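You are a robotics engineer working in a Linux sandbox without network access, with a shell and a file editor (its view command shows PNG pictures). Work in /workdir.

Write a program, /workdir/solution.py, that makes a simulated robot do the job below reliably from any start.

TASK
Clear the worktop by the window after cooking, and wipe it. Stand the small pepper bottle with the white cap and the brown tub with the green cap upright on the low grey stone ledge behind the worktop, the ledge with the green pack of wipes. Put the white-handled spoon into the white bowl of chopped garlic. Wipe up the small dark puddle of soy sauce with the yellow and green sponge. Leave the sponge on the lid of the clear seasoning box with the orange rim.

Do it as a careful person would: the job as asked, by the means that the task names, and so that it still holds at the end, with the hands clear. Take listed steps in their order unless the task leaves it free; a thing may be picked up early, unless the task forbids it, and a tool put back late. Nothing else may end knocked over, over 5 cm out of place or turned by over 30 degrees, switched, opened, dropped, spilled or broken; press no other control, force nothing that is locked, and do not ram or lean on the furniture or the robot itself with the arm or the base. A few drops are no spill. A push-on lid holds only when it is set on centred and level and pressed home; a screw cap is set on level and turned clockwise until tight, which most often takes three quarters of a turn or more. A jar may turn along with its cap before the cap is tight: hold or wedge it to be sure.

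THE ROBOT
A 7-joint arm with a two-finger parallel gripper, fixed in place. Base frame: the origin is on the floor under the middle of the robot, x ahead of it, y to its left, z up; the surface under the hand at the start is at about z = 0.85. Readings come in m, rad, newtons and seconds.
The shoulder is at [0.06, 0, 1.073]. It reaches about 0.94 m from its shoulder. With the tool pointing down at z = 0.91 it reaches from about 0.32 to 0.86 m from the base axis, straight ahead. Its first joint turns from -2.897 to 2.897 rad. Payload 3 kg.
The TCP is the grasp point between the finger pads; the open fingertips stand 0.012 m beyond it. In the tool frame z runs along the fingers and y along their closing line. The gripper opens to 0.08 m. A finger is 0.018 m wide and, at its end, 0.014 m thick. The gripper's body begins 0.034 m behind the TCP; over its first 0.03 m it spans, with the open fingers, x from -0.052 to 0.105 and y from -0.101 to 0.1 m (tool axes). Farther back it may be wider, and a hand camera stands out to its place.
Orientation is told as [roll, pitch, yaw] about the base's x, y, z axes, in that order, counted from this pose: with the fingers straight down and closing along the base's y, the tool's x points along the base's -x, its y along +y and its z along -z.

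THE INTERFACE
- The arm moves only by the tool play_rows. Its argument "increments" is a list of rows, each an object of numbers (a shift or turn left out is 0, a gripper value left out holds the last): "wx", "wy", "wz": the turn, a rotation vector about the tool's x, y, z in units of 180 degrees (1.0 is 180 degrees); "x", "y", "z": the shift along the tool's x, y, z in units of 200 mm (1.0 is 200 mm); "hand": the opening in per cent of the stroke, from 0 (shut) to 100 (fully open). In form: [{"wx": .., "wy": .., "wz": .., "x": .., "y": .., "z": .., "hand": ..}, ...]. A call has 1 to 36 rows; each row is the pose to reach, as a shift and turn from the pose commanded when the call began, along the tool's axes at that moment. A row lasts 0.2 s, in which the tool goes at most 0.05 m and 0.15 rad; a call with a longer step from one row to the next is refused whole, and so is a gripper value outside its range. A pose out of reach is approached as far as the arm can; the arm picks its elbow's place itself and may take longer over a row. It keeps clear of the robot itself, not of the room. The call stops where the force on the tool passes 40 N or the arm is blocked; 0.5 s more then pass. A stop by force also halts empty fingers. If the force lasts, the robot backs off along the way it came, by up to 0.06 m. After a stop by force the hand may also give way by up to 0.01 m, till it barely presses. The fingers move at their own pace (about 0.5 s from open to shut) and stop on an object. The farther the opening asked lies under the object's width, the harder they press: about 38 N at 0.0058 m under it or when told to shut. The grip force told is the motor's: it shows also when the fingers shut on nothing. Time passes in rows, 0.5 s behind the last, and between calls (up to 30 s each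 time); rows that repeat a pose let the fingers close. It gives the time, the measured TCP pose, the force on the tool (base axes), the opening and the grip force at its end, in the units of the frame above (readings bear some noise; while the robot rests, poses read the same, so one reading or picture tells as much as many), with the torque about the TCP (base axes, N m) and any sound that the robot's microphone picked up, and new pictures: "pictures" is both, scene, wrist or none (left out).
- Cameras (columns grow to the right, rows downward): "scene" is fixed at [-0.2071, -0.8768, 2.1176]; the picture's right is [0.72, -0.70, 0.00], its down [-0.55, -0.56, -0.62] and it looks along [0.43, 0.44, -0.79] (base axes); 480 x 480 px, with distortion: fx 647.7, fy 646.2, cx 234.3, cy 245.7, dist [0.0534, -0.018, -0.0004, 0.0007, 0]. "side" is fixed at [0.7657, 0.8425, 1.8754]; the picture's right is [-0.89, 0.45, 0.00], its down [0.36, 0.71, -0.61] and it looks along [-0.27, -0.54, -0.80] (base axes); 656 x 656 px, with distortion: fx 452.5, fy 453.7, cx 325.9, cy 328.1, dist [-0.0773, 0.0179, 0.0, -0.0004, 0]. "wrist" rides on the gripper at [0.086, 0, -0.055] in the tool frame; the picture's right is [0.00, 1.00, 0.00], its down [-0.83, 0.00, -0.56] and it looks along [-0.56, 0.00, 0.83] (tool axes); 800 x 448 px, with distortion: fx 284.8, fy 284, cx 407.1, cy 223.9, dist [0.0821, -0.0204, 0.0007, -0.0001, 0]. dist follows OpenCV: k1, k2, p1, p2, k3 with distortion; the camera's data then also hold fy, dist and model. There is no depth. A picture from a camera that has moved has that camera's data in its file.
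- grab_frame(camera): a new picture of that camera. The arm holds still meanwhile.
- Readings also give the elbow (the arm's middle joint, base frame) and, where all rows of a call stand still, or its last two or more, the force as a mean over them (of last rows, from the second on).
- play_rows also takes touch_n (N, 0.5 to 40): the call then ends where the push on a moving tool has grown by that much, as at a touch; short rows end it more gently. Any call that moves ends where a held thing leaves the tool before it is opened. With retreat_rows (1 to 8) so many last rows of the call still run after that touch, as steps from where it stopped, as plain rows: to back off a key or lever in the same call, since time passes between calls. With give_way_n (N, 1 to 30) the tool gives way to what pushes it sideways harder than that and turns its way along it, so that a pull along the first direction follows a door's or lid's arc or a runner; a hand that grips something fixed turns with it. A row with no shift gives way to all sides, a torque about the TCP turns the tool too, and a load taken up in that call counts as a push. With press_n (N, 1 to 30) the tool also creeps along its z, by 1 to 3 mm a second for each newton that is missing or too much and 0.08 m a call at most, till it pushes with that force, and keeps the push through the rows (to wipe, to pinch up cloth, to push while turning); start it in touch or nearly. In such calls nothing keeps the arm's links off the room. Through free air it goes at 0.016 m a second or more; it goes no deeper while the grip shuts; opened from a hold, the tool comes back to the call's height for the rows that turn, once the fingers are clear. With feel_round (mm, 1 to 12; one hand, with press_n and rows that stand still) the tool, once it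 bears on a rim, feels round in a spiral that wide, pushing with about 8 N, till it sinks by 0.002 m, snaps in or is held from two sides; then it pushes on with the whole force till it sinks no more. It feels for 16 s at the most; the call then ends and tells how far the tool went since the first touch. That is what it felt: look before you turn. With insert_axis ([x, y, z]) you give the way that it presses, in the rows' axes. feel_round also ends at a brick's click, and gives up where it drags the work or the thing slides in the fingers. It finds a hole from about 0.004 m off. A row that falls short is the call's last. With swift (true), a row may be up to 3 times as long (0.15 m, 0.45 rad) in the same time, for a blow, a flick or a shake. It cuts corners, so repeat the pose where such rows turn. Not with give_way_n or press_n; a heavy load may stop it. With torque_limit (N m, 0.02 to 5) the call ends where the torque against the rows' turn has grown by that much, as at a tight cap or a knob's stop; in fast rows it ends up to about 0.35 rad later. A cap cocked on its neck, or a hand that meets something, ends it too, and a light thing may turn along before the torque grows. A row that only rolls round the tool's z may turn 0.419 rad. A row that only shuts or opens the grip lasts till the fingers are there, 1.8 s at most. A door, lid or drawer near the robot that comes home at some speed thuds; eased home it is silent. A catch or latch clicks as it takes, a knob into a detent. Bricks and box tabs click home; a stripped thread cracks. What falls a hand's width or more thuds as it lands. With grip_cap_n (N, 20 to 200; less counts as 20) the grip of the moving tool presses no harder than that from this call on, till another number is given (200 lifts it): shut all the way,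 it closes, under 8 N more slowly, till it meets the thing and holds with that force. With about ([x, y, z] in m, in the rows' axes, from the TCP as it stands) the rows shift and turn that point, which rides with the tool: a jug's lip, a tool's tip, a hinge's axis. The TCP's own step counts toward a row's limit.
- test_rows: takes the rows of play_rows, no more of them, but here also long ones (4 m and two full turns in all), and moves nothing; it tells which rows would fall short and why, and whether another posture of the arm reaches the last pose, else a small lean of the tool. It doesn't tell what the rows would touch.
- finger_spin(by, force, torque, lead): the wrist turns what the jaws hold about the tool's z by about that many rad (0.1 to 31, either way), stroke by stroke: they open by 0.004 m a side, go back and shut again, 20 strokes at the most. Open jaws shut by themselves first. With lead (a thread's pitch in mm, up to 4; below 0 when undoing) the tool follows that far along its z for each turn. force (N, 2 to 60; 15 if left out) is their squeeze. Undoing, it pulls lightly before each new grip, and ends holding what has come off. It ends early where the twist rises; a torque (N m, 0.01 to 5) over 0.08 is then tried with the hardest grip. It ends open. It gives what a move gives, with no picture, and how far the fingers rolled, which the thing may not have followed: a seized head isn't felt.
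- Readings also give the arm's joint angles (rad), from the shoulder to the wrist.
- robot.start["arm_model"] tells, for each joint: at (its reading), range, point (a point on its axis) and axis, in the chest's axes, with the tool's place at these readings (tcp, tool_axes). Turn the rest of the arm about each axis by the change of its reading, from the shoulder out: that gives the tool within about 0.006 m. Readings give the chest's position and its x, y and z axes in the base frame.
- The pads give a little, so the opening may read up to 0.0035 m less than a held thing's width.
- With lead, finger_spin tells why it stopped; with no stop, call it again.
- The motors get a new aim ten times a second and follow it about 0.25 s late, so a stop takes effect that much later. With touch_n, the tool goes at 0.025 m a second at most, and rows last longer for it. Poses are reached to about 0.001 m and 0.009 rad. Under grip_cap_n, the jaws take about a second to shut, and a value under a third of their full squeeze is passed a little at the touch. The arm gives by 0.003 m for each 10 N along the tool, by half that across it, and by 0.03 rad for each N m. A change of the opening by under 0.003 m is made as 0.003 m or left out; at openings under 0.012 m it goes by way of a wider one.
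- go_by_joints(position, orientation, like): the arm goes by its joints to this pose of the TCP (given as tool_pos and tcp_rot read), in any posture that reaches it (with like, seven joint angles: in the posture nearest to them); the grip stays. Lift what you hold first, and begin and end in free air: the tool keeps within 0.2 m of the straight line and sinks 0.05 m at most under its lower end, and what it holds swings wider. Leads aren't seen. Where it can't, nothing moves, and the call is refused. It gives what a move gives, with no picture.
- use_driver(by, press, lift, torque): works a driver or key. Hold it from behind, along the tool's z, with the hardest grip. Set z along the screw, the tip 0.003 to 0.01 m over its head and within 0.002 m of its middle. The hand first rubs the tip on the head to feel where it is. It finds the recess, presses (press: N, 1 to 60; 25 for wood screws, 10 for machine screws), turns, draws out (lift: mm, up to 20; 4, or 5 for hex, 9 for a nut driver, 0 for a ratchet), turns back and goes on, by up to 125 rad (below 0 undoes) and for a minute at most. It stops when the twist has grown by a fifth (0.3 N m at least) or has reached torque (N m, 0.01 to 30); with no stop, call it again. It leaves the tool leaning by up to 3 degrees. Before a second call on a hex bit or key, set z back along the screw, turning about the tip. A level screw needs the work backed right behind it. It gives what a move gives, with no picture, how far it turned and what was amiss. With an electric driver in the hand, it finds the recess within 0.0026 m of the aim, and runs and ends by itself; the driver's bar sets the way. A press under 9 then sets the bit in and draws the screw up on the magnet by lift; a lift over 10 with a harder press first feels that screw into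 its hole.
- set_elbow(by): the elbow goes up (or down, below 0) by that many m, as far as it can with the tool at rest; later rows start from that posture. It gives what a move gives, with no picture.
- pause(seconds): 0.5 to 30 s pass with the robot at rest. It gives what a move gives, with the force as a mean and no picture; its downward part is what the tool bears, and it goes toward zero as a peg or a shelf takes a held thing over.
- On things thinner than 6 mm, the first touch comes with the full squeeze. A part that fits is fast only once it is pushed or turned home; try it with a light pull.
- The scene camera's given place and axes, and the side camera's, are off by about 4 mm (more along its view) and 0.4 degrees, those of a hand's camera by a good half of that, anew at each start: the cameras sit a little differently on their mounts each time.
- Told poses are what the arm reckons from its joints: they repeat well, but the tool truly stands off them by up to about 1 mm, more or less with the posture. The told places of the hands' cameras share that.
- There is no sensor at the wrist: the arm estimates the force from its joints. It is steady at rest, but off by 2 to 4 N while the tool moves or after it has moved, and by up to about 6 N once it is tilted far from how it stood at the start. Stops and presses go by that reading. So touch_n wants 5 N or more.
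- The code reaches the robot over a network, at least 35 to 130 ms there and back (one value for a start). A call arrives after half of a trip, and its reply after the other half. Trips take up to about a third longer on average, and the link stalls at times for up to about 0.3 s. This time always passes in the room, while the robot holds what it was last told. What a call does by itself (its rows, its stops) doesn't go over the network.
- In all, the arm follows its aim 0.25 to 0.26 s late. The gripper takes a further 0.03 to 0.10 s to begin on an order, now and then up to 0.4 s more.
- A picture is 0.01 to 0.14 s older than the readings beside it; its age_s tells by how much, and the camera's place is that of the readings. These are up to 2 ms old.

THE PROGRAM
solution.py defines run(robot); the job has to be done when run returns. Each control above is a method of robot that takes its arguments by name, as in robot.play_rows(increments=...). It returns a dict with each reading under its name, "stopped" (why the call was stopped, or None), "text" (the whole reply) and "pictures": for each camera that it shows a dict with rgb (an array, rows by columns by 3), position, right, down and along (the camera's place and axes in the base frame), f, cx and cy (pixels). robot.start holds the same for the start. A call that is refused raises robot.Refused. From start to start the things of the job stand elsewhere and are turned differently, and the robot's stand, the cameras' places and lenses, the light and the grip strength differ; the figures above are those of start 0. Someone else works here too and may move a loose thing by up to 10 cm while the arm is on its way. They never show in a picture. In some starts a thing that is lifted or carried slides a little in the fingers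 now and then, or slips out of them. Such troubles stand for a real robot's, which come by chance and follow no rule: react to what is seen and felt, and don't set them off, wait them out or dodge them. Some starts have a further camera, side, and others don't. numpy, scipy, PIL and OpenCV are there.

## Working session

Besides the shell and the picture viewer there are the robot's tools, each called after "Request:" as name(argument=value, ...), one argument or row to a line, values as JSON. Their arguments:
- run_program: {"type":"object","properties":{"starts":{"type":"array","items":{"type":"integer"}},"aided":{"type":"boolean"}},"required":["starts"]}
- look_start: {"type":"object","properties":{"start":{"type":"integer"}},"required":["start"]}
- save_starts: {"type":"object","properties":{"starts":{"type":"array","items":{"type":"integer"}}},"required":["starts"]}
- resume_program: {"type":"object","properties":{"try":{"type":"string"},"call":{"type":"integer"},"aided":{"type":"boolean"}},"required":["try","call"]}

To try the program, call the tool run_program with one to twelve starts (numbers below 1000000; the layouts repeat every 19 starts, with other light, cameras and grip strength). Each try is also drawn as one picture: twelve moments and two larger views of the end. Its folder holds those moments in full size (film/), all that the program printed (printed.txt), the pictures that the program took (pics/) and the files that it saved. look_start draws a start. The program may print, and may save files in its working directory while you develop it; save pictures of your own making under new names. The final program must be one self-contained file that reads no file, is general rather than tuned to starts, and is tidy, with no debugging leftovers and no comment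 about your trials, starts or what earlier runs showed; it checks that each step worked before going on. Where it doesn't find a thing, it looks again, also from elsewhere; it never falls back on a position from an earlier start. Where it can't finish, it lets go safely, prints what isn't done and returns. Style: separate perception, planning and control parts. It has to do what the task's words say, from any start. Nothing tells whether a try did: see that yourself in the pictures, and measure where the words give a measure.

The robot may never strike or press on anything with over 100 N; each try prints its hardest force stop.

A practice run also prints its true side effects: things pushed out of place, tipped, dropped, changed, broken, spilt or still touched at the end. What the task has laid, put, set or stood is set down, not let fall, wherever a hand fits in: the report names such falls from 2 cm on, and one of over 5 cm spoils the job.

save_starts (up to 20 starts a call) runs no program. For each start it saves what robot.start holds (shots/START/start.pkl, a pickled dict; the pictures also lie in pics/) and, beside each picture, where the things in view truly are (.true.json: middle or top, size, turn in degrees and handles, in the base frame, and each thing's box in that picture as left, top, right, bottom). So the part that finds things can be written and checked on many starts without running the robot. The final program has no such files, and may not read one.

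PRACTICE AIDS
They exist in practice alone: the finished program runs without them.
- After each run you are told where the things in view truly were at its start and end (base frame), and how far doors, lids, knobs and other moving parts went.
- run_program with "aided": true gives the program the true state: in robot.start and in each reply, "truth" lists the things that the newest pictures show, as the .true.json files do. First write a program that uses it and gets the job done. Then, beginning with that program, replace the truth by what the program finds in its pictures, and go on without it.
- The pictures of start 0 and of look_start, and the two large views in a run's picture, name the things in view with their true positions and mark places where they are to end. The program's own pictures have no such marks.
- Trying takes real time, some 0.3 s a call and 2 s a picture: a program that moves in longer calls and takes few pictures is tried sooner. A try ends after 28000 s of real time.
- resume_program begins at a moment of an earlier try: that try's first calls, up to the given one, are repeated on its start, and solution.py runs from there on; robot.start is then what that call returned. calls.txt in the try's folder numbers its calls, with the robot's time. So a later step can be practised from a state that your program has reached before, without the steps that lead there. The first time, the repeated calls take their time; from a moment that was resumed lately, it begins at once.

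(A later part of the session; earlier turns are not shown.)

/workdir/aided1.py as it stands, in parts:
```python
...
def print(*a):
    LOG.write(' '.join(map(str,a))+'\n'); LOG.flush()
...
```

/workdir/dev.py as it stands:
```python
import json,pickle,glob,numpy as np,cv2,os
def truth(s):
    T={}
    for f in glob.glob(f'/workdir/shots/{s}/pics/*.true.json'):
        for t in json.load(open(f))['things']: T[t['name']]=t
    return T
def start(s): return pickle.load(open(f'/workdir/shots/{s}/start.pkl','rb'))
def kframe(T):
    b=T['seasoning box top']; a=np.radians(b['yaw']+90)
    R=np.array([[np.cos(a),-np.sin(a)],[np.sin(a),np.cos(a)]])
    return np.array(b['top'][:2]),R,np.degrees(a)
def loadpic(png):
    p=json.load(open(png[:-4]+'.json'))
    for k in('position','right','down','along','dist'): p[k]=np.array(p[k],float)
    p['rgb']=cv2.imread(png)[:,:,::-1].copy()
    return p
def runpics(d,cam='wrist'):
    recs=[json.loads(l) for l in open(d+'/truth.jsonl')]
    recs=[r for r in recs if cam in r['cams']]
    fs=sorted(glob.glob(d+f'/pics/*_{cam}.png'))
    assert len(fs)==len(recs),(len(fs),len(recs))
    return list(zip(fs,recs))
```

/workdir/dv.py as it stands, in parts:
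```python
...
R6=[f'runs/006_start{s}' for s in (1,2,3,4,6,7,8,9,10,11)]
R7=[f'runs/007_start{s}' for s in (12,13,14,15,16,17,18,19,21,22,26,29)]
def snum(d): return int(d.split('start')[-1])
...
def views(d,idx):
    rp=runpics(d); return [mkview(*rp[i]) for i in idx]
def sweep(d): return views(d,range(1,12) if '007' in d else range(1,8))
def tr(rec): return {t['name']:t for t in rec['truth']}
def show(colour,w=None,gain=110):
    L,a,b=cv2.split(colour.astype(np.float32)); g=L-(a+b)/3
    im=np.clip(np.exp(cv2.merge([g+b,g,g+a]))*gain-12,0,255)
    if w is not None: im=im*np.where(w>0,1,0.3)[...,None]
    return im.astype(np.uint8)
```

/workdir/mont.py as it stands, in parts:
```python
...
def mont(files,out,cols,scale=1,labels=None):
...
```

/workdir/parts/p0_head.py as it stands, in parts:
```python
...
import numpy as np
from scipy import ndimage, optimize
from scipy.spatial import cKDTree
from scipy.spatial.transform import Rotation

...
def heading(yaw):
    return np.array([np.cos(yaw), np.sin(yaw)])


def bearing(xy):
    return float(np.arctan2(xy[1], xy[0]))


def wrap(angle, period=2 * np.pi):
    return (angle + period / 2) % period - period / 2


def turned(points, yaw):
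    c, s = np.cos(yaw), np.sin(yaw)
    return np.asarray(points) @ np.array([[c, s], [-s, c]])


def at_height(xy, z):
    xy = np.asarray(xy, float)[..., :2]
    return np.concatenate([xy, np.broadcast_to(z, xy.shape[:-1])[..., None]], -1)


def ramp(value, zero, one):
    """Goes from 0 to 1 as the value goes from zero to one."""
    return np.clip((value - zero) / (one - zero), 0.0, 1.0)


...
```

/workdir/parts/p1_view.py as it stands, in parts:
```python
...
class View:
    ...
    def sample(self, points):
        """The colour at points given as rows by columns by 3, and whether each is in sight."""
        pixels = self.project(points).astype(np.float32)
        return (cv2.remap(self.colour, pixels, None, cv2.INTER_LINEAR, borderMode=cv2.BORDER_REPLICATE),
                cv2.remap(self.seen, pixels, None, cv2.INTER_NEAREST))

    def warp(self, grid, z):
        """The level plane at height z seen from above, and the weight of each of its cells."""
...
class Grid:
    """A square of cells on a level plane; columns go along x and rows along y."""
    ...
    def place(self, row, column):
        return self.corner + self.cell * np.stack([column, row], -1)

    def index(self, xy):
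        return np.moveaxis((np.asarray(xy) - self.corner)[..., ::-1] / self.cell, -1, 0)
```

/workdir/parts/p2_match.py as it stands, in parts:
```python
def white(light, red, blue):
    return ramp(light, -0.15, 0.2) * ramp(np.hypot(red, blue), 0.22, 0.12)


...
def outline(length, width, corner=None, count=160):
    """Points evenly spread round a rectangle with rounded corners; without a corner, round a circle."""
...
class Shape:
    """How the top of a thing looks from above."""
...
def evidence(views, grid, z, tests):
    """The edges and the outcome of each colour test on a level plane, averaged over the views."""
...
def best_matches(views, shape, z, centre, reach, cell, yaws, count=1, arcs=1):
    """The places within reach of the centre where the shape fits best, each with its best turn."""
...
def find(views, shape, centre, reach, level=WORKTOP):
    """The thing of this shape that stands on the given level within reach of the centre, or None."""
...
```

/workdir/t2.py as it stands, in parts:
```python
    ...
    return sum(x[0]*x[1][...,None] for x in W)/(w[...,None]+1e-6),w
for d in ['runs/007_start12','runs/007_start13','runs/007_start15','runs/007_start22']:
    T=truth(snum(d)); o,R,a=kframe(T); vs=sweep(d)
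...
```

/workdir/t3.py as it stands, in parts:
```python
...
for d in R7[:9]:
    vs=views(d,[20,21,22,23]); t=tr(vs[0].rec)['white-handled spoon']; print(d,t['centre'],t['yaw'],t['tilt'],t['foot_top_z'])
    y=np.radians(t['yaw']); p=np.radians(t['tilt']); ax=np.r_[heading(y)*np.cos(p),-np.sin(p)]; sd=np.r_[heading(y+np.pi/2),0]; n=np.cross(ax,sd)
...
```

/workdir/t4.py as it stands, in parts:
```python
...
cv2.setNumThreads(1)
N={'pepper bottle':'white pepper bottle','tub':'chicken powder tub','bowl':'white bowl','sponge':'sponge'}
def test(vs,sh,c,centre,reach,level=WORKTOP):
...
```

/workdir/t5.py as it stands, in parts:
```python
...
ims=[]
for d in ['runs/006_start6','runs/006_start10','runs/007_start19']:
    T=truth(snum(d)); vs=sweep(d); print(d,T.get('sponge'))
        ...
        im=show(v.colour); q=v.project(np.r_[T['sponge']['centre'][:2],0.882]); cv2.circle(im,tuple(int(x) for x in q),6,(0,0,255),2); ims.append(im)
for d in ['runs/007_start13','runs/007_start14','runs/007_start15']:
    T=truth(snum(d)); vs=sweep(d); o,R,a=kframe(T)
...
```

```bash
cd /workdir && cat > parts/p3_spoon.py <<'EOF'

# The spoon is described from its grasp point, in the middle of the handle, with x towards its tip.
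SPOON_BACK, SPOON_TIP = -0.06, 0.15
HANDLE_EDGE = outline(0.091, 0.017, 0.006, 60) + [-0.0145, 0]
HANDLE_EDGE[:, 1] *= np.interp(HANDLE_EDGE[:, 0], [-0.025, 0.031], [1, 0.65])
SCOOP_EDGE = outline(0.038, 0.038, count=30) * [1.72, 1] + [0.118, 0]
HANDLE_FACE = np.array([(x, y) for x in np.r_[-0.055:-0.03:0.004, 0.01:0.028:0.004] for y in (-0.003, 0, 0.003)])
HANDLE = Shape("spoon", 0.007, HANDLE_EDGE, ((white, HANDLE_FACE),), 2 * np.pi, 0.25)


@dataclass(frozen=True)
class SpoonPose:
    point: np.ndarray  # the grasp point
    yaw: float         # of the way to the tip
    pitch: float       # by which the tip is lower
    score: float

    def along(self, distance):
        axis = at_height(heading(self.yaw) * np.cos(self.pitch), -np.sin(self.pitch))
        return self.point + np.multiply.outer(distance, axis)


def spoon_scores(views, poses, blur):
    """How well the spoon's outline and white handle fit the views, for rows of x, y, z, yaw and pitch."""
    rims = [at_height(HANDLE_EDGE, 0.0), at_height(SCOOP_EDGE, 0.005)]
    along = np.concatenate([np.roll(rim, 1, 0) - np.roll(rim, -1, 0) for rim in rims])
    along *= blur / np.linalg.norm(along, axis=1, keepdims=True)
    rim, across = np.concatenate(rims), np.cross(along, UP)
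    model = np.concatenate([rim + across, rim - across, rim + along, rim - along, at_height(HANDLE_FACE, 0.003)])
    turns = Rotation.from_euler("yz", poses[:, [4, 3]]).as_matrix()
    points = poses[:, None, :3] + model @ turns.transpose(0, 2, 1)
    cuts = len(rim) * np.arange(1, 5)
    total, weight = 0.0, 0.3
    for view in views:
        colour, seen = view.sample(points)
        outer, inner, ahead, behind, face = np.split(colour, cuts, axis=1)
        over, lengthwise = (((a - b) ** 2).sum(-1) for a, b in ((outer, inner), (ahead, behind)))
        fit = np.hstack([(over - lengthwise) / (over + lengthwise + 0.1 ** 2), white(*np.moveaxis(face, -1, 0))])
        seen = np.hstack([seen[:, :len(rim)], seen[:, cuts[-1]:]])
        total, weight = total + fit * seen, weight + seen
    handle, scoop, face = (part.mean(1) for part in np.split(total / weight, [len(HANDLE_EDGE), len(rim)], axis=1))
    return (0.65 * handle + 0.35 * scoop) * (0.5 + 0.5 * face)


def fit_spoon(views, guess, spread=(0.004, 0.004, 0.005, 0.06, 0.13)):
    """Improves a guess of the spoon's pose by drawing ever more poses like the best ones so far."""
    random = np.random.default_rng(0)
    mean, covariance = np.r_[guess.point, guess.yaw, guess.pitch], np.diag(np.square(spread))
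    for blur in np.geomspace(0.003, 0.0012, 14):
        poses = random.multivariate_normal(mean, covariance, 250)
        best = poses[np.argsort(spoon_scores(views, poses, blur))[-25:]]
        covariance = 0.35 * covariance + 0.65 * (best - mean).T @ (best - mean) / len(best)
        mean = best.mean(axis=0)
    return SpoonPose(mean[:3], mean[3], mean[4], float(spoon_scores(views, mean[None], 0.0015)[0]))


def find_spoon(views, centre, reach, level):
    """The spoon with its handle near the given level and within reach of the centre, or None."""
    rough = best_matches(views, HANDLE, level + HANDLE.height, centre, reach, 0.002,
                         np.arange(0, 2 * np.pi, np.pi / 24), count=2, arcs=2)
    guesses = [SpoonPose(at_height(r.xy + shift * heading(r.yaw), r.top), r.yaw + turn, 0.08, 0.0)
               for r in rough for shift, turn in ((0, 0), (-0.029, np.pi))]
    found = [fit_spoon(views, guess) for guess in guesses]
    return max((s for s in found if s.score >= HANDLE.least_score), key=lambda s: s.score, default=None)

EOF
cat > t6.py <<'EOF'
from dv import *
from multiprocessing import Pool
cv2.setNumThreads(1)
def true(v):
    t=tr(v.rec)['white-handled spoon']; s=SpoonPose(np.array(t['centre']),np.radians(t['yaw']),np.radians(t['tilt']),0); return replace(s,point=s.along(-0.045))
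def err(s,t):
    if s is None: return 'None'
    d=s.point-t.point; e=turned(d[:2],-t.yaw)
    return '%.2f a%3.0f l%3.0f z%3.0f y%4.0f p%3.0f'%(s.score,1000*e[0],1000*e[1],1000*d[2],np.degrees(wrap(s.yaw-t.yaw)),np.degrees(s.pitch-t.pitch))
def one(d):
    T=truth(snum(d)); o,R,a=kframe(T); out=[d[-7:]]
    vs=views(d,[20,21,22] if '007' in d else [18]); t=true(vs[0]); t0=time.time()
    rough=best_matches(vs,HANDLE,0.939,o,0.2,0.002,np.arange(0,2*np.pi,np.pi/24),count=2,arcs=2)
    G=[SpoonPose(at_height(r.xy + shift * heading(r.yaw), r.top), r.yaw + turn, 0.08, 0.0) for r in rough for shift, turn in ((0, 0), (-0.029, np.pi))]
    F=sorted([fit_spoon(vs,g) for g in G],key=lambda s:-s.score); s=F[0]
    out.append('tilt%2.0f r%.2f/%.2f '%(np.degrees(t.pitch),rough[0].score,rough[1].score)+err(s,t)+' 2nd %.2f %.1fs'%(max(f.score for f in F if abs(wrap(f.yaw-t.yaw))>0.3),time.time()-t0))
    c=views(d,[23] if '007' in d else [19]); out.append(err(fit_spoon(vs+c,s),t))
    if '006' in d:
        for k in (21,):
            c=views(d,[k]); t=true(c[0]); g=replace(t,point=t.point+[0.002,0,0.003],pitch=0.08); out.append('hand '+err(fit_spoon(c,g),t))
        c=views(d,[25]); t=true(c[0]); out.append('bowl '+err(find_spoon(c,np.array(tr(c[0].rec)['white bowl']['centre'][:2]),0.15,0.92),t))
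    return ' | '.join(out)
with Pool(2) as p:
    for l in p.imap(one,R6+R7): print(l)
EOF
time python t6.py
```

```text
_start1 | tilt12 r0.74/0.66 0.55 a  1 l  4 z -8 y  -0 p -1 2nd 0.33 1.4s | 0.65 a -1 l  4 z -6 y   0 p -1 | hand 0.17 a  3 l  4 z -3 y  -1 p -6 | bowl 0.49 a -2 l  4 z -5 y   0 p -1
_start2 | tilt 0 r0.73/0.63 0.56 a  2 l  3 z -5 y  -1 p -0 2nd 0.36 1.4s | 0.64 a  2 l  2 z-10 y  -1 p -2 | hand 0.22 a -6 l -1 z-26 y  -6 p 28 | bowl 0.49 a  1 l  1 z-12 y  -1 p -2
_start3 | tilt13 r0.61/0.55 0.52 a  7 l  1 z-12 y   1 p -2 2nd 0.34 1.3s | 0.62 a  6 l  1 z -8 y   0 p -2 | hand 0.20 a 15 l  1 z -7 y  -0 p-10 | bowl 0.51 a  4 l  3 z-11 y   0 p -1
_start4 | tilt 1 r0.73/0.61 0.55 a  4 l -1 z -5 y  -0 p  2 2nd 0.37 1.3s | 0.60 a  1 l -1 z -2 y  -0 p  1 | hand 0.17 a  1 l -2 z -5 y  -0 p  2 | bowl 0.51 a -1 l -0 z -7 y  -1 p -0
_start6 | tilt 0 r0.74/0.62 0.56 a  5 l -2 z -7 y   0 p  1 2nd 0.38 1.3s | 0.65 a  4 l -2 z -6 y   0 p  0 | hand 0.17 a -3 l -2 z -5 y   7 p 37 | bowl 0.53 a  0 l -2 z-10 y  -1 p -1
_start7 | tilt 0 r0.73/0.65 0.54 a -1 l  1 z -1 y  -1 p  2 2nd 0.37 1.3s | 0.63 a  0 l  1 z -4 y  -1 p  1 | hand 0.21 a  1 l  2 z -5 y  -1 p-11 | bowl 0.48 a -2 l  1 z -0 y  -1 p -2
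_start8 | tilt 0 r0.75/0.70 0.54 a  4 l -2 z -8 y   0 p  1 2nd 0.36 1.3s | 0.59 a  6 l -2 z-10 y   0 p -0 | hand 0.28 a102 l  3 z-60 y   7 p 40 | bowl 0.51 a  0 l -1 z-10 y  -0 p -0
_start9 | tilt 0 r0.76/0.69 0.55 a  5 l -1 z -9 y   0 p  2 2nd 0.38 1.3s | 0.60 a  2 l -1 z-11 y   0 p -1 | hand 0.20 a 30 l  1 z -6 y  -6 p 29 | bowl 0.52 a -0 l -2 z-12 y  -0 p -0
start10 | tilt11 r0.66/0.57 0.48 a  3 l  1 z-15 y   0 p -4 2nd 0.31 1.3s | 0.50 a -1 l  0 z -5 y   0 p -1 | hand 0.19 a  8 l -1 z -7 y   1 p-12 | bowl 0.51 a -1 l  0 z -6 y  -1 p -1
start11 | tilt 0 r0.75/0.72 0.54 a  3 l -1 z  1 y  -1 p  2 2nd 0.37 1.3s | 0.63 a  2 l -1 z  1 y  -1 p  1 | hand 0.16 a  2 l -1 z  1 y   0 p -6 | bowl 0.48 a  1 l -0 z  5 y  -1 p -0
start12 | tilt11 r0.82/0.72 0.67 a  3 l -2 z -5 y  -0 p  0 2nd 0.38 1.7s | 0.65 a  3 l -1 z -2 y  -1 p  1
start13 | tilt 0 r0.71/0.69 0.66 a -3 l  0 z  3 y   0 p  2 2nd 0.38 1.7s | 0.65 a -2 l -0 z  2 y   1 p  1
start14 | tilt 0 r0.75/0.69 0.63 a -0 l  2 z  3 y   1 p -1 2nd 0.36 1.7s | 0.53 a -1 l  2 z  1 y   0 p -1
start15 | tilt 0 r0.80/0.68 0.68 a -3 l  1 z  4 y   0 p  2 2nd 0.37 1.7s | 0.65 a -2 l  1 z  2 y   0 p  1
start16 | tilt 0 r0.80/0.73 0.65 a -1 l  1 z -8 y  -1 p -0 2nd 0.38 1.7s | 0.66 a -1 l  0 z -6 y  -1 p  0
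start17 | tilt 0 r0.79/0.70 0.63 a -3 l  3 z -4 y  -0 p -0 2nd 0.40 1.8s | 0.51 a -2 l  3 z -4 y  -0 p -0
start18 | tilt 0 r0.78/0.67 0.67 a  2 l -1 z -1 y  -0 p  2 2nd 0.40 1.8s | 0.63 a  0 l  0 z -4 y  -1 p -0
start19 | tilt11 r0.67/0.65 0.66 a -4 l -0 z -3 y   0 p  1 2nd 0.41 1.8s | 0.57 a -4 l -1 z -5 y   1 p  0
start21 | tilt 0 r0.76/0.65 0.65 a -0 l -5 z -1 y   0 p  1 2nd 0.44 1.8s | 0.48 a  1 l -5 z  1 y   0 p  1
start22 | tilt13 r0.80/0.71 0.65 a  5 l -2 z -5 y   0 p -0 2nd 0.45 1.8s | 0.59 a  4 l -2 z -3 y   0 p  0
start26 | tilt 0 r0.81/0.71 0.63 a  1 l  1 z  0 y  -0 p  1 2nd 0.43 1.8s | 0.67 a  1 l  1 z  1 y  -0 p  0
start29 | tilt11 r0.70/0.62 0.70 a -0 l  3 z -2 y   0 p -0 2nd 0.42 1.7s | 0.68 a -1 l  2 z -5 y   1 p -1
real	0m24.766s
user	0m48.639s
sys	0m0.218s
```

```bash
cd /workdir && cat > t7.py <<'EOF'
from dv import *
ims=[]
def mean(vs,g,z):
    W=[v.warp(g,z) for v in vs]; w=sum(x[1] for x in W)
    return sum(x[0]*x[1][...,None] for x in W)/(w[...,None]+1e-6),w
for d in ['runs/007_start12','runs/007_start13','runs/007_start19']:
    T=truth(snum(d)); o,R,a=kframe(T); vs=sweep(d)
    for z in (0.85,0.885):
        g=Grid(o+R@[0.05,-0.15],0.7,0.002); m,w=mean(vs,g,z); ims.append(show(m,w,150))
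    us=np.arange(0.05,0.2,0.005); X=np.array([[o+R@[u,v] for v in np.linspace(0.22,0.45,40)] for u in us])
    print(np.round(ndimage.map_coordinates(m[...,0],g.index(X),order=1).mean(1),2))
print(np.round(us,3))
mont(ims,'v/a.png',2,0.9)
EOF
time python t7.py
```

```text
[-0.   -0.02 -0.03 -0.06 -0.1  -0.14 -0.21 -0.28 -0.35 -0.42 -0.48 -0.51
 -0.51 -0.47 -0.4  -0.26 -0.07  0.03  0.04  0.03  0.02  0.02  0.02  0.02
  0.02  0.02  0.03  0.03  0.04  0.04  0.04]
[-0.02 -0.04 -0.05 -0.08 -0.13 -0.2  -0.27 -0.36 -0.43 -0.48 -0.51 -0.51
 -0.49 -0.43 -0.34 -0.16  0.    0.05  0.03  0.03  0.02  0.02  0.03  0.02
  0.02  0.03  0.03  0.03  0.02  0.03  0.03]
[ 0.04  0.03  0.01 -0.01 -0.07 -0.13 -0.22 -0.28 -0.37 -0.43 -0.47 -0.48
 -0.47 -0.41 -0.33 -0.16  0.01  0.09  0.08  0.07  0.07  0.07  0.07  0.06
  0.06  0.07  0.07  0.07  0.07  0.07  0.07]
[0.05  0.055 0.06  0.065 0.07  0.075 0.08  0.085 0.09  0.095 0.1   0.105
 0.11  0.115 0.12  0.125 0.13  0.135 0.14  0.145 0.15  0.155 0.16  0.165
 0.17  0.175 0.18  0.185 0.19  0.195 0.2  ]
real	0m1.855s
user	0m2.243s
sys	0m0.185s
```

View /workdir/v/a.png

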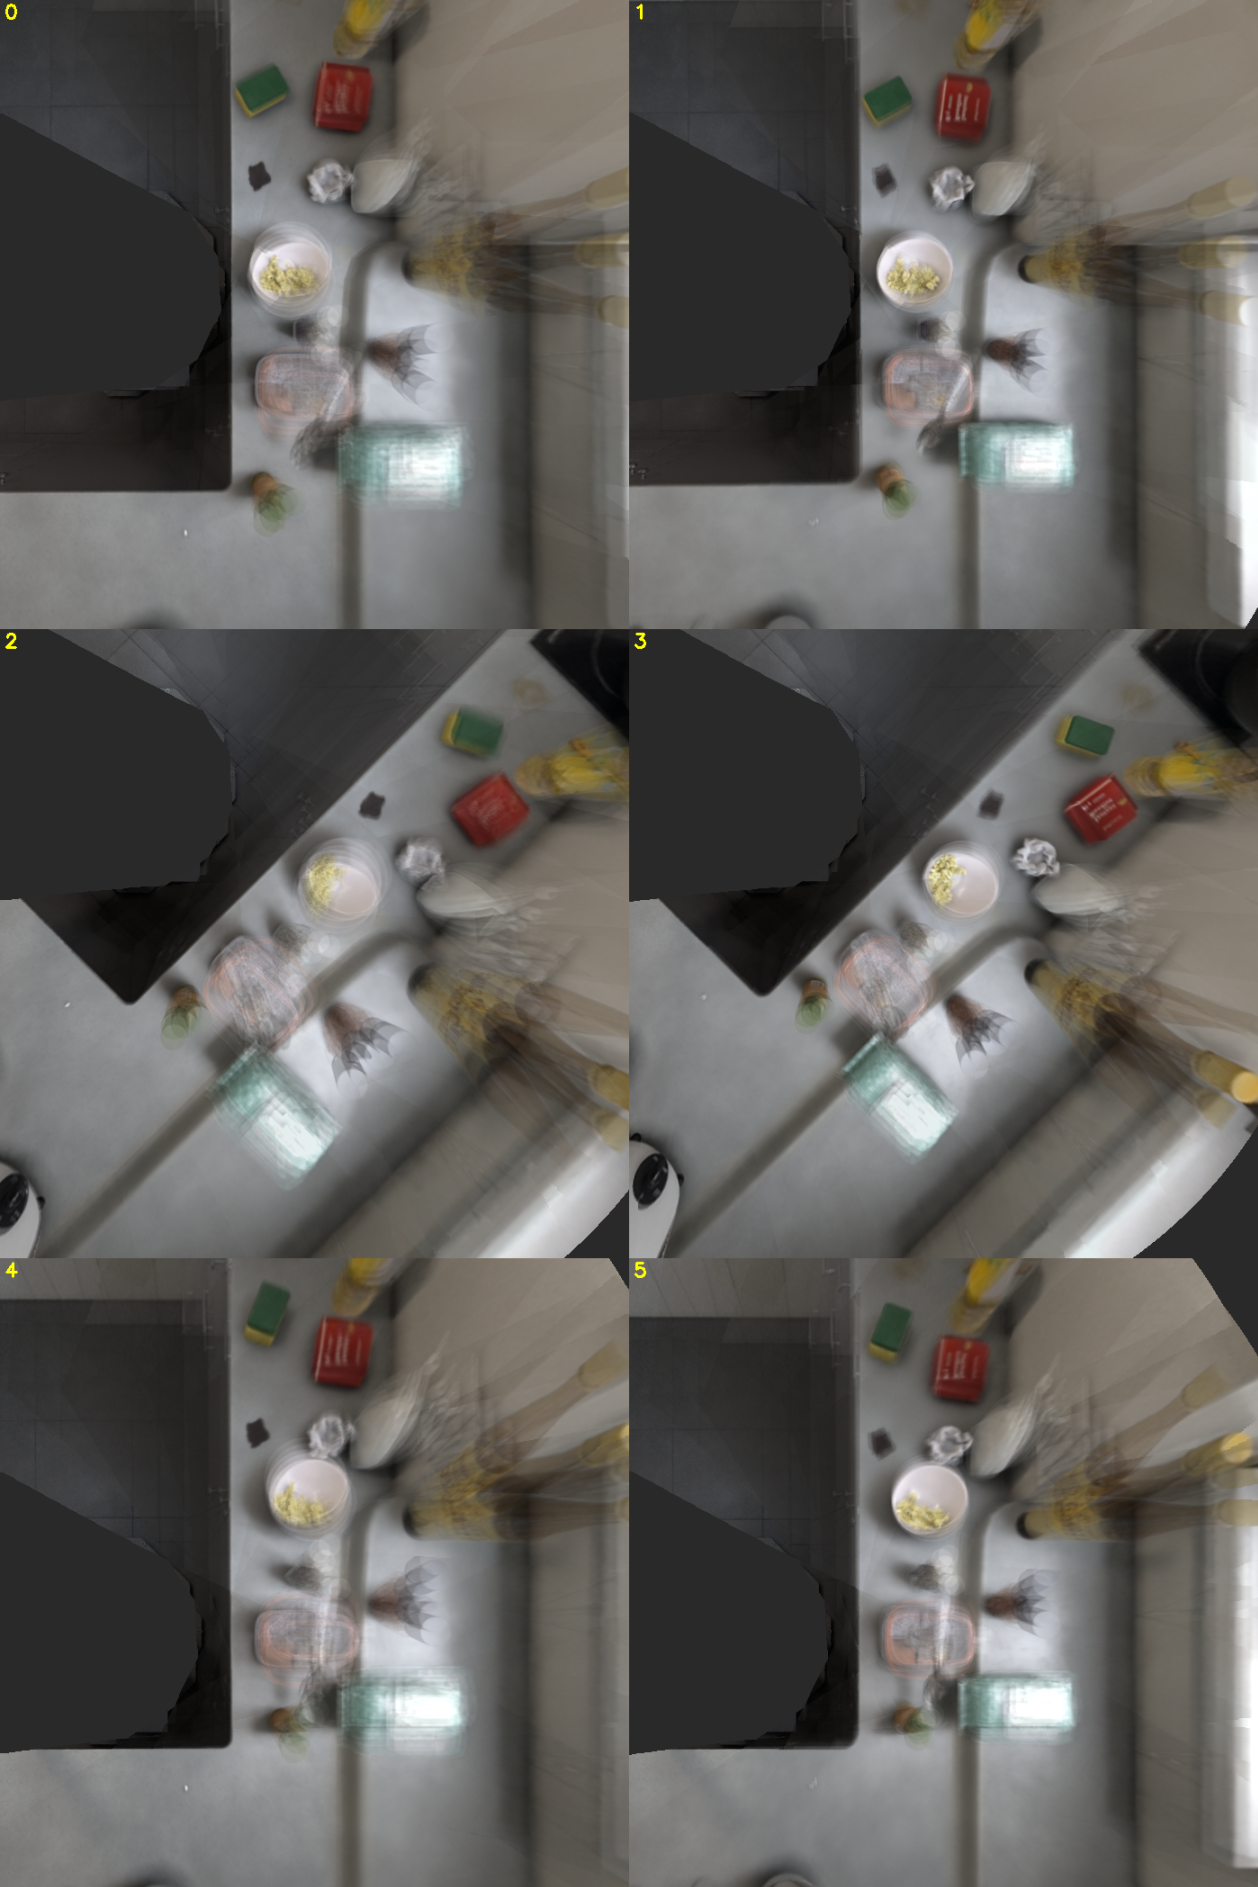

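```bash
cd /workdir && cat > parts/p4_scene.py <<'EOF'

LEDGE = WORKTOP + 0.035


@dataclass(frozen=True)
class Ledge:
    edge: np.ndarray  # the point of its front edge that lies nearest to the wipes
    yaw: float        # of the way from that edge onto the ledge


@dataclass(frozen=True)
class Puddle:
    xy: np.ndarray
    cells: np.ndarray


def mosaic(views, grid, z):
    """The mean colour of a level plane over the views, and where it is in sight."""
    colours, weights = zip(*(view.warp(grid, z) for view in views))
    weight = sum(weights)
    return sum(c * w[..., None] for c, w in zip(colours, weights)) / (weight[..., None] + 1e-6), weight > 0.05


def find_ledge(views, wipes):
    """The ledge that the wipes lie on, by the long dark band that its shaded front makes."""
    grid = Grid(wipes.xy, 0.5, 0.003)
    colour, seen = mosaic(views, grid, LEDGE)
    light = np.where(seen, colour[..., 0], np.nan)
    depths = np.arange(-0.26, 0.1, 0.004)
    lines = np.stack(np.meshgrid(depths, np.arange(-0.4, 0.4, 0.005)), -1)
    best, ledge = 0.25, None
    for yaw in bearing(wipes.xy) + np.radians(np.arange(-75, 75)):
        strip = ndimage.map_coordinates(light, grid.index(wipes.xy + turned(lines, yaw)), order=1, cval=np.nan)
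        band = np.minimum(strip[:, :-18], strip[:, 18:]) - strip[:, 12:-6]
        share = np.nan_to_num(ramp(band, 0.05, 0.45) * (band < 0.9)).mean(axis=0)
        if share.max() > best:
            best, ledge = share.max(), Ledge(wipes.xy + (depths[12 + share.argmax()] + 0.02) * heading(yaw), yaw)
    return ledge


def find_puddle(views, centre, reach):
    """The small dark patch that lies flat and alone on the worktop, or None."""
    grid = Grid(centre, reach, 0.002)
    colour, seen = mosaic(views, grid, WORKTOP)
    light, red, blue = cv2.split(colour)
    background = cv2.morphologyEx(light, cv2.MORPH_CLOSE, np.ones((45, 45), np.uint8))
    patches, _ = ndimage.label(ndimage.binary_opening(seen & (light < background - 0.4), iterations=3))
    sharpness = np.hypot(*evidence(views, grid, WORKTOP, []))
    best, puddle = 0.3, None
    for label in np.nonzero(np.abs(np.bincount(patches.ravel()) * grid.cell ** 2 - 0.0035) < 0.003)[0]:
        away = ndimage.distance_transform_edt(patches != label) * grid.cell
        inside, border, ring = away == 0, away == grid.cell, (away > 0.008) & (away < 0.025)
        contrast = np.percentile(light[ring], 10) - np.median(light[inside])
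        tint = np.hypot(np.median(red[inside]) - 0.1, np.median(blue[inside]))
        score = sharpness[border].mean() * ramp(contrast, 0.1, 0.5) * ramp(tint, 0.35, 0.2) * seen[ring].mean()
        if score > best:
            cells = grid.place(*np.nonzero(inside))
            best, puddle = score, Puddle(cells.mean(axis=0), cells)
    return puddle


def stain_left(views, puddle):
    """How much darker than the stone round it the worst part of the puddle's place is; None if out of sight."""
    grid = Grid(puddle.xy, 0.08, 0.002)
    colour, seen = mosaic(views, grid, WORKTOP)
    places = grid.place(*np.indices(seen.shape))
    away = cKDTree(puddle.cells).query(places)[0]
    inside, ring = away < 0.004, seen & (away > 0.008) & (away < 0.025)
    if not seen[inside].all():
        return None
    x, y = np.moveaxis(places - puddle.xy, -1, 0)
    terms = np.stack([np.ones_like(x), x, y, x * x, x * y, y * y], -1)
    stone = terms @ np.linalg.lstsq(terms[ring], colour[..., 0][ring], rcond=None)[0]
    return float(ndimage.gaussian_filter(stone - colour[..., 0], 2.5)[inside].max())


def stereo_points(view, others):
    """Points of the scene in one view, from the depth at which the other views match it best."""
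    def texture(source):
        light = cv2.pyrDown(source.colour[..., 0] - 0.5 * source.colour[..., 2])
        return (light - cv2.GaussianBlur(light, (0, 0), 2.5)) * cv2.erode(source.seen, np.ones((9, 9)))[::2, ::2]

    def local(image):
        return cv2.blur(image, (5, 5))

    halve = np.diag([0.5, 0.5, 1.0])
    to_ray = np.linalg.inv(halve @ view.lens @ view.axes)
    own = texture(view)
    own_spread = local(own * own) + 1e-4
    depths = 1 / np.linspace(1 / 0.09, 1 / 0.8, 190)
    first, second = np.zeros((2, len(depths), *own.shape), np.float32)
    for other in others:
        source, to_pixel = texture(other), halve @ other.lens @ other.axes
        for k, depth in enumerate(depths):
            homography = to_pixel @ (to_ray + np.outer(view.position - other.position, [0, 0, 1 / depth]))
            warped = cv2.warpPerspective(source, homography, own.shape[::-1],
                                         flags=cv2.INTER_LINEAR | cv2.WARP_INVERSE_MAP)
            match = local(own * warped) / np.sqrt(own_spread * (local(warped * warped) + 1e-4))
            second[k] = np.maximum(second[k], np.minimum(first[k], match))
            first[k] = np.maximum(first[k], match)
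    match = (first + second) / 2
    layer, best = match.argmax(axis=0), match.max(axis=0)
    rival = np.where(np.abs(np.arange(len(depths))[:, None, None] - layer) > 5, match, 0).max(axis=0)
    rows, columns = np.nonzero((best > 0.75) & (rival < best - 0.12) & (layer > 0) & (layer < len(depths) - 1))
    rays = np.stack([columns, rows, np.ones_like(rows)], -1) @ to_ray.T
    return view.position + rays * depths[layer[rows, columns], None]


def measure_clutter(views):
    """Points on whatever stands above the worktop, kept where two views agree on them."""
    clouds = [stereo_points(view, views[max(0, i - 2):i] + views[i + 1:i + 3]) for i, view in enumerate(views)]
    kept = []
    for i, cloud in enumerate(clouds):
        distances = cKDTree(np.concatenate(clouds[:i] + clouds[i + 1:])).query(cloud, k=4, distance_upper_bound=0.01)[0]
        kept.append(cloud[(distances[:, -1] < 0.006) & (cloud[:, 2] > WORKTOP + 0.02)])
    points = np.unique(np.round(np.concatenate(kept) / 0.004), axis=0) * 0.004
    return points[cKDTree(points).query_ball_point(points, 0.012, return_length=True) >= 10]

EOF
cat > t8.py <<'EOF'
from dv import *
from multiprocessing import Pool
cv2.setNumThreads(1)
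def one(d):
    T=truth(snum(d)); o,R,a=kframe(T); vs=sweep(d); out=[d[-7:]]; t0=time.time()
    w=find(vs,WIPES,o,0.4,LEDGE); l=find_ledge(vs,w)
    out.append('ledge u%.3f y%.0f %.1fs'%(((l.edge-o)@R)[0],np.degrees(l.yaw)-a,time.time()-t0) if l else 'no ledge'); t0=time.time()
    p=find_puddle(vs,np.array([0.1,0]),0.85)
    out.append('puddle %s n%d stain %.2f %.1fs'%(np.round((p.xy-o)@R,3),len(p.cells),stain_left(vs,p),time.time()-t0) if p else 'no puddle')
    if '006' in d:
        rp=runpics(d); n=len(rp)
        p2=find_puddle(views(d,[26]),o+R@[-0.075,-0.459],0.15); p=p2 or p
        out.append(str([None if (x:=stain_left(views(d,[k]),p)) is None else round(x,3) for k in (26,n-4,n-2)])+str(p2 is not None))
    return ' | '.join(out)
with Pool(2) as p:
    for l in p.imap(one,R6+R7): print(l)
EOF
time python t8.py
cat > t9.py <<'EOF'
from dv import *
ims=[]
for d in ['runs/007_start12','runs/007_start13','runs/007_start19']:
    T=truth(snum(d)); o,R,a=kframe(T)
    for vs in (sweep(d),None):
        t=time.time()
        X=measure_clutter(vs) if vs else np.concatenate([measure_clutter(views(d,[k,k+1,k+2])) for k in (12,28)])
        print(time.time()-t,len(X)); q=(X[:,:2]-o)@R; H=np.zeros((220,450))
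        iu=(q[:,0]/0.004+70).astype(int); iv=(q[:,1]/0.004+280).astype(int); k=(iu>=0)&(iu<220)&(iv>=0)&(iv<450)
        np.maximum.at(H,(iu[k],iv[k]),X[k,2])
        v=cv2.applyColorMap(np.clip((H-0.85)/0.3*255,0,255).astype(np.uint8),cv2.COLORMAP_JET); v[H==0]=0
        ims.append(cv2.resize(v,None,fx=2,fy=2,interpolation=0))
mont(ims,'v/a.png',2)
EOF
python t9.py
```

```text
_start1 | ledge u0.136 y2 2.0s | puddle [-0.076 -0.454] n528 stain 1.00 0.7s | [0.988, 0.113, 0.058]True
_start2 | ledge u0.134 y2 2.0s | puddle [-0.076 -0.458] n523 stain 1.00 0.6s | [0.998, 0.123, 0.051]True
_start3 | ledge u0.136 y1 2.1s | puddle [-0.069 -0.455] n530 stain 1.03 0.7s | [0.995, 0.106, 0.035]True
_start4 | ledge u0.133 y1 2.2s | puddle [-0.077 -0.46 ] n549 stain 0.99 0.7s | [0.974, 0.13, 0.058]True
_start6 | ledge u0.139 y1 2.1s | puddle [-0.074 -0.46 ] n528 stain 1.02 0.7s | [1.013, 0.117, 0.042]True
_start7 | ledge u0.134 y2 2.1s | puddle [-0.077 -0.458] n542 stain 1.04 0.7s | [1.006, 0.122, 0.053]True
_start8 | ledge u0.139 y1 2.2s | puddle [-0.072 -0.459] n528 stain 1.02 0.8s | [1.002, 0.12, 0.046]True
_start9 | ledge u0.134 y2 2.1s | puddle [-0.075 -0.458] n537 stain 1.02 0.7s | [1.0, 0.117, 0.039]True
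start10 | ledge u0.136 y1 2.1s | no puddle | [0.975, 0.122, 0.054]True
start11 | ledge u0.138 y2 2.2s | puddle [-0.074 -0.463] n541 stain 1.02 0.7s | [1.011, 0.116, 0.046]True
start12 | ledge u0.137 y2 2.2s | puddle [-0.074 -0.457] n516 stain 0.95 0.9s
start13 | ledge u0.132 y1 2.2s | puddle [-0.056 -0.99 ] n1066 stain 0.91 1.1s
start14 | ledge u0.138 y1 2.4s | puddle [-0.074 -0.46 ] n566 stain 1.01 1.0s
start15 | ledge u0.134 y2 2.3s | puddle [-0.073 -0.454] n541 stain 1.02 1.0s
start16 | ledge u0.134 y2 2.2s | puddle [-0.077 -0.455] n527 stain 0.97 1.0s
start17 | ledge u0.133 y1 2.3s | puddle [-0.076 -0.461] n546 stain 1.03 1.2s
start18 | ledge u0.135 y2 2.2s | puddle [-0.077 -0.459] n515 stain 1.00 0.9s
start19 | ledge u0.133 y1 2.3s | puddle [-0.078 -0.46 ] n544 stain 0.96 0.9s
start21 | ledge u0.135 y2 2.3s | puddle [-0.076 -0.454] n529 stain 1.01 0.9s
start22 | ledge u0.134 y1 2.4s | puddle [-0.071 -0.455] n540 stain 1.00 0.9s
start26 | ledge u0.140 y2 2.3s | puddle [-0.072 -0.462] n556 stain 1.03 1.0s
start29 | ledge u0.137 y2 2.2s | puddle [-0.077 -0.458] n526 stain 0.99 1.0s
9.035106420516968 33681
3.442141056060791 18142
8.756909370422363 24307
3.1647086143493652 12032
9.203953742980957 27221
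3.388559579849243 16654
real	0m37.941s
user	1m11.500s
sys	0m1.947s
```

View /workdir/v/a.png

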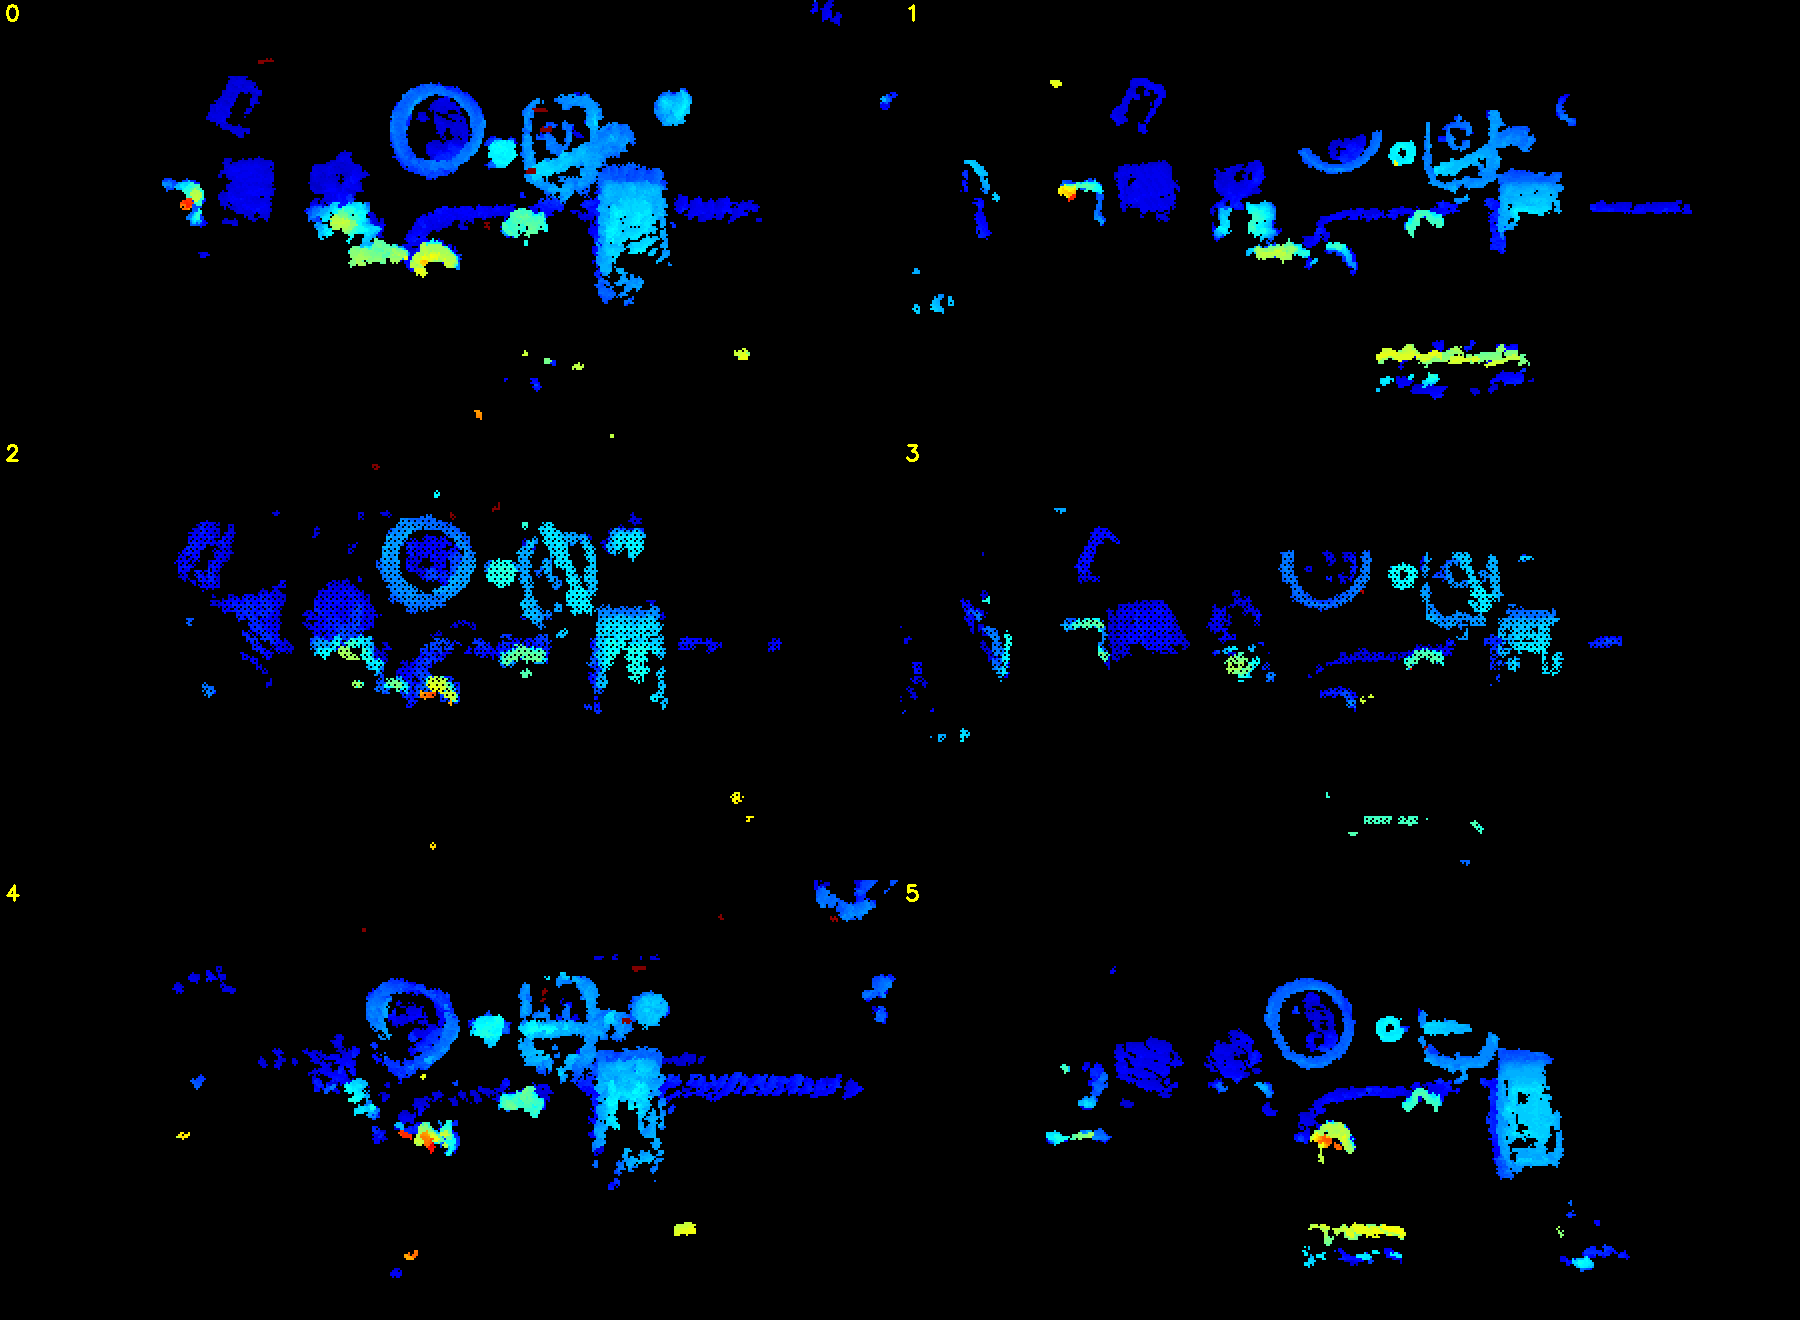

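```bash
cd /workdir && python - <<'EOF'
s=open('parts/p4_scene.py').read()
s=s.replace("* ramp(tint, 0.35, 0.2) * seen[ring].mean()","* ramp(tint, 0.35, 0.2) * seen[ring].all()")
s=s.replace("depths[12 + share.argmax()] + 0.02)","depths[12 + share.argmax()] + 0.012)")
s=s.replace("1 / np.linspace(1 / 0.09, 1 / 0.8, 190)","1 / np.linspace(1 / 0.13, 1 / 0.8, 140)")
s=s.replace("""    return points[cKDTree(points).query_ball_point(points, 0.012, return_length=True) >= 10]
""","""    points = points[cKDTree(points).query_ball_point(points, 0.012, return_length=True) >= 10]
    tree = cKDTree(points)
    _, lumps = connected_components(tree.sparse_distance_matrix(tree, 0.009), directed=False)
    return points[np.bincount(lumps, minlength=1)[lumps] >= 60]
""")
open('parts/p4_scene.py','w').write(s)
s=open('parts/p0_head.py').read()
s=s.replace("from scipy import ndimage, optimize\n","from scipy import ndimage\nfrom scipy.sparse.csgraph import connected_components\n")
open('parts/p0_head.py','w').write(s)
EOF
cat > t9.py <<'EOF'
from dv import *
from multiprocessing import Pool
cv2.setNumThreads(1)
def one(d):
    T=truth(snum(d)); o,R,a=kframe(T)
    X=np.concatenate([measure_clutter(sweep(d))]+[measure_clutter(views(d,[k,k+1,k+2])) for k in (12,16,20,24,28)])
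    q=(X[:,:2]-o)@R; H=np.zeros((190,420))
    iu=(q[:,0]/0.004+60).astype(int); iv=(q[:,1]/0.004+260).astype(int); k=(iu>=0)&(iu<190)&(iv>=0)&(iv<420)
    np.maximum.at(H,(iu[k],iv[k]),X[k,2])
    v=cv2.applyColorMap(np.clip((H-0.85)/0.3*255,0,255).astype(np.uint8),cv2.COLORMAP_JET); v[H==0]=0
    bad=(X[:,2]>0.975)&(q[:,0]<0.06)&(q[:,1]>-0.9)&(q[:,1]<0.5)
    print(d,len(X),bad.sum(),np.round(np.c_[q,X[:,2]][bad][::40],2).tolist(),'r',round(np.linalg.norm(o+R@[0.2,0.27]),2), find_puddle(sweep(d),np.array([0.1,0]),0.85).xy.round(2)@R-o@R)
    return cv2.resize(v,None,fx=1.5,fy=1.5,interpolation=0)
with Pool(2) as p: mont(p.map(one,R7),'v/a.png',3)
EOF
time python t9.py
```

```text
runs/007_start14 80989 72 [[-0.01, -0.1, 0.98], [0.02, -0.11, 0.98]] r 0.67 [-0.06788225 -0.45961941]
runs/007_start15 74298 123 [[-0.04, -0.1, 0.98], [-0.04, -0.13, 0.98], [-0.03, -0.13, 0.98], [-0.01, -0.13, 0.98]] r 0.7 [-0.06788225 -0.45254834]
runs/007_start16 78190 0 [] r 0.71 [-0.076 -0.456]
runs/007_start17 66045 0 [] r 0.78 [-0.07566043 -0.46032651]
runs/007_start21 79040 17 [[0.0, -0.12, 0.98]] r 0.7 [-0.076 -0.456]
runs/007_start22 64004 0 [] r 0.71 [-0.066 -0.456]
runs/007_start12 82394 0 [] r 0.75 [-0.076 -0.456]
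runs/007_start13 62949 13 [[-0.02, -0.1, 0.98]] r 0.78 [-0.05444722 -0.9906566 ]
runs/007_start18 73338 17 [[-0.04, -0.13, 0.98]] r 0.71 [-0.076 -0.456]
runs/007_start19 71390 0 [] r 0.69 [-0.076 -0.456]
runs/007_start26 74917 4 [[0.03, -0.06, 0.98]] r 0.71 [-0.07495332 -0.45961941]
runs/007_start29 80716 4 [[0.01, -0.12, 0.98]] r 0.75 [-0.076 -0.456]
real	1m37.029s
user	2m48.840s
sys	0m19.337s
```

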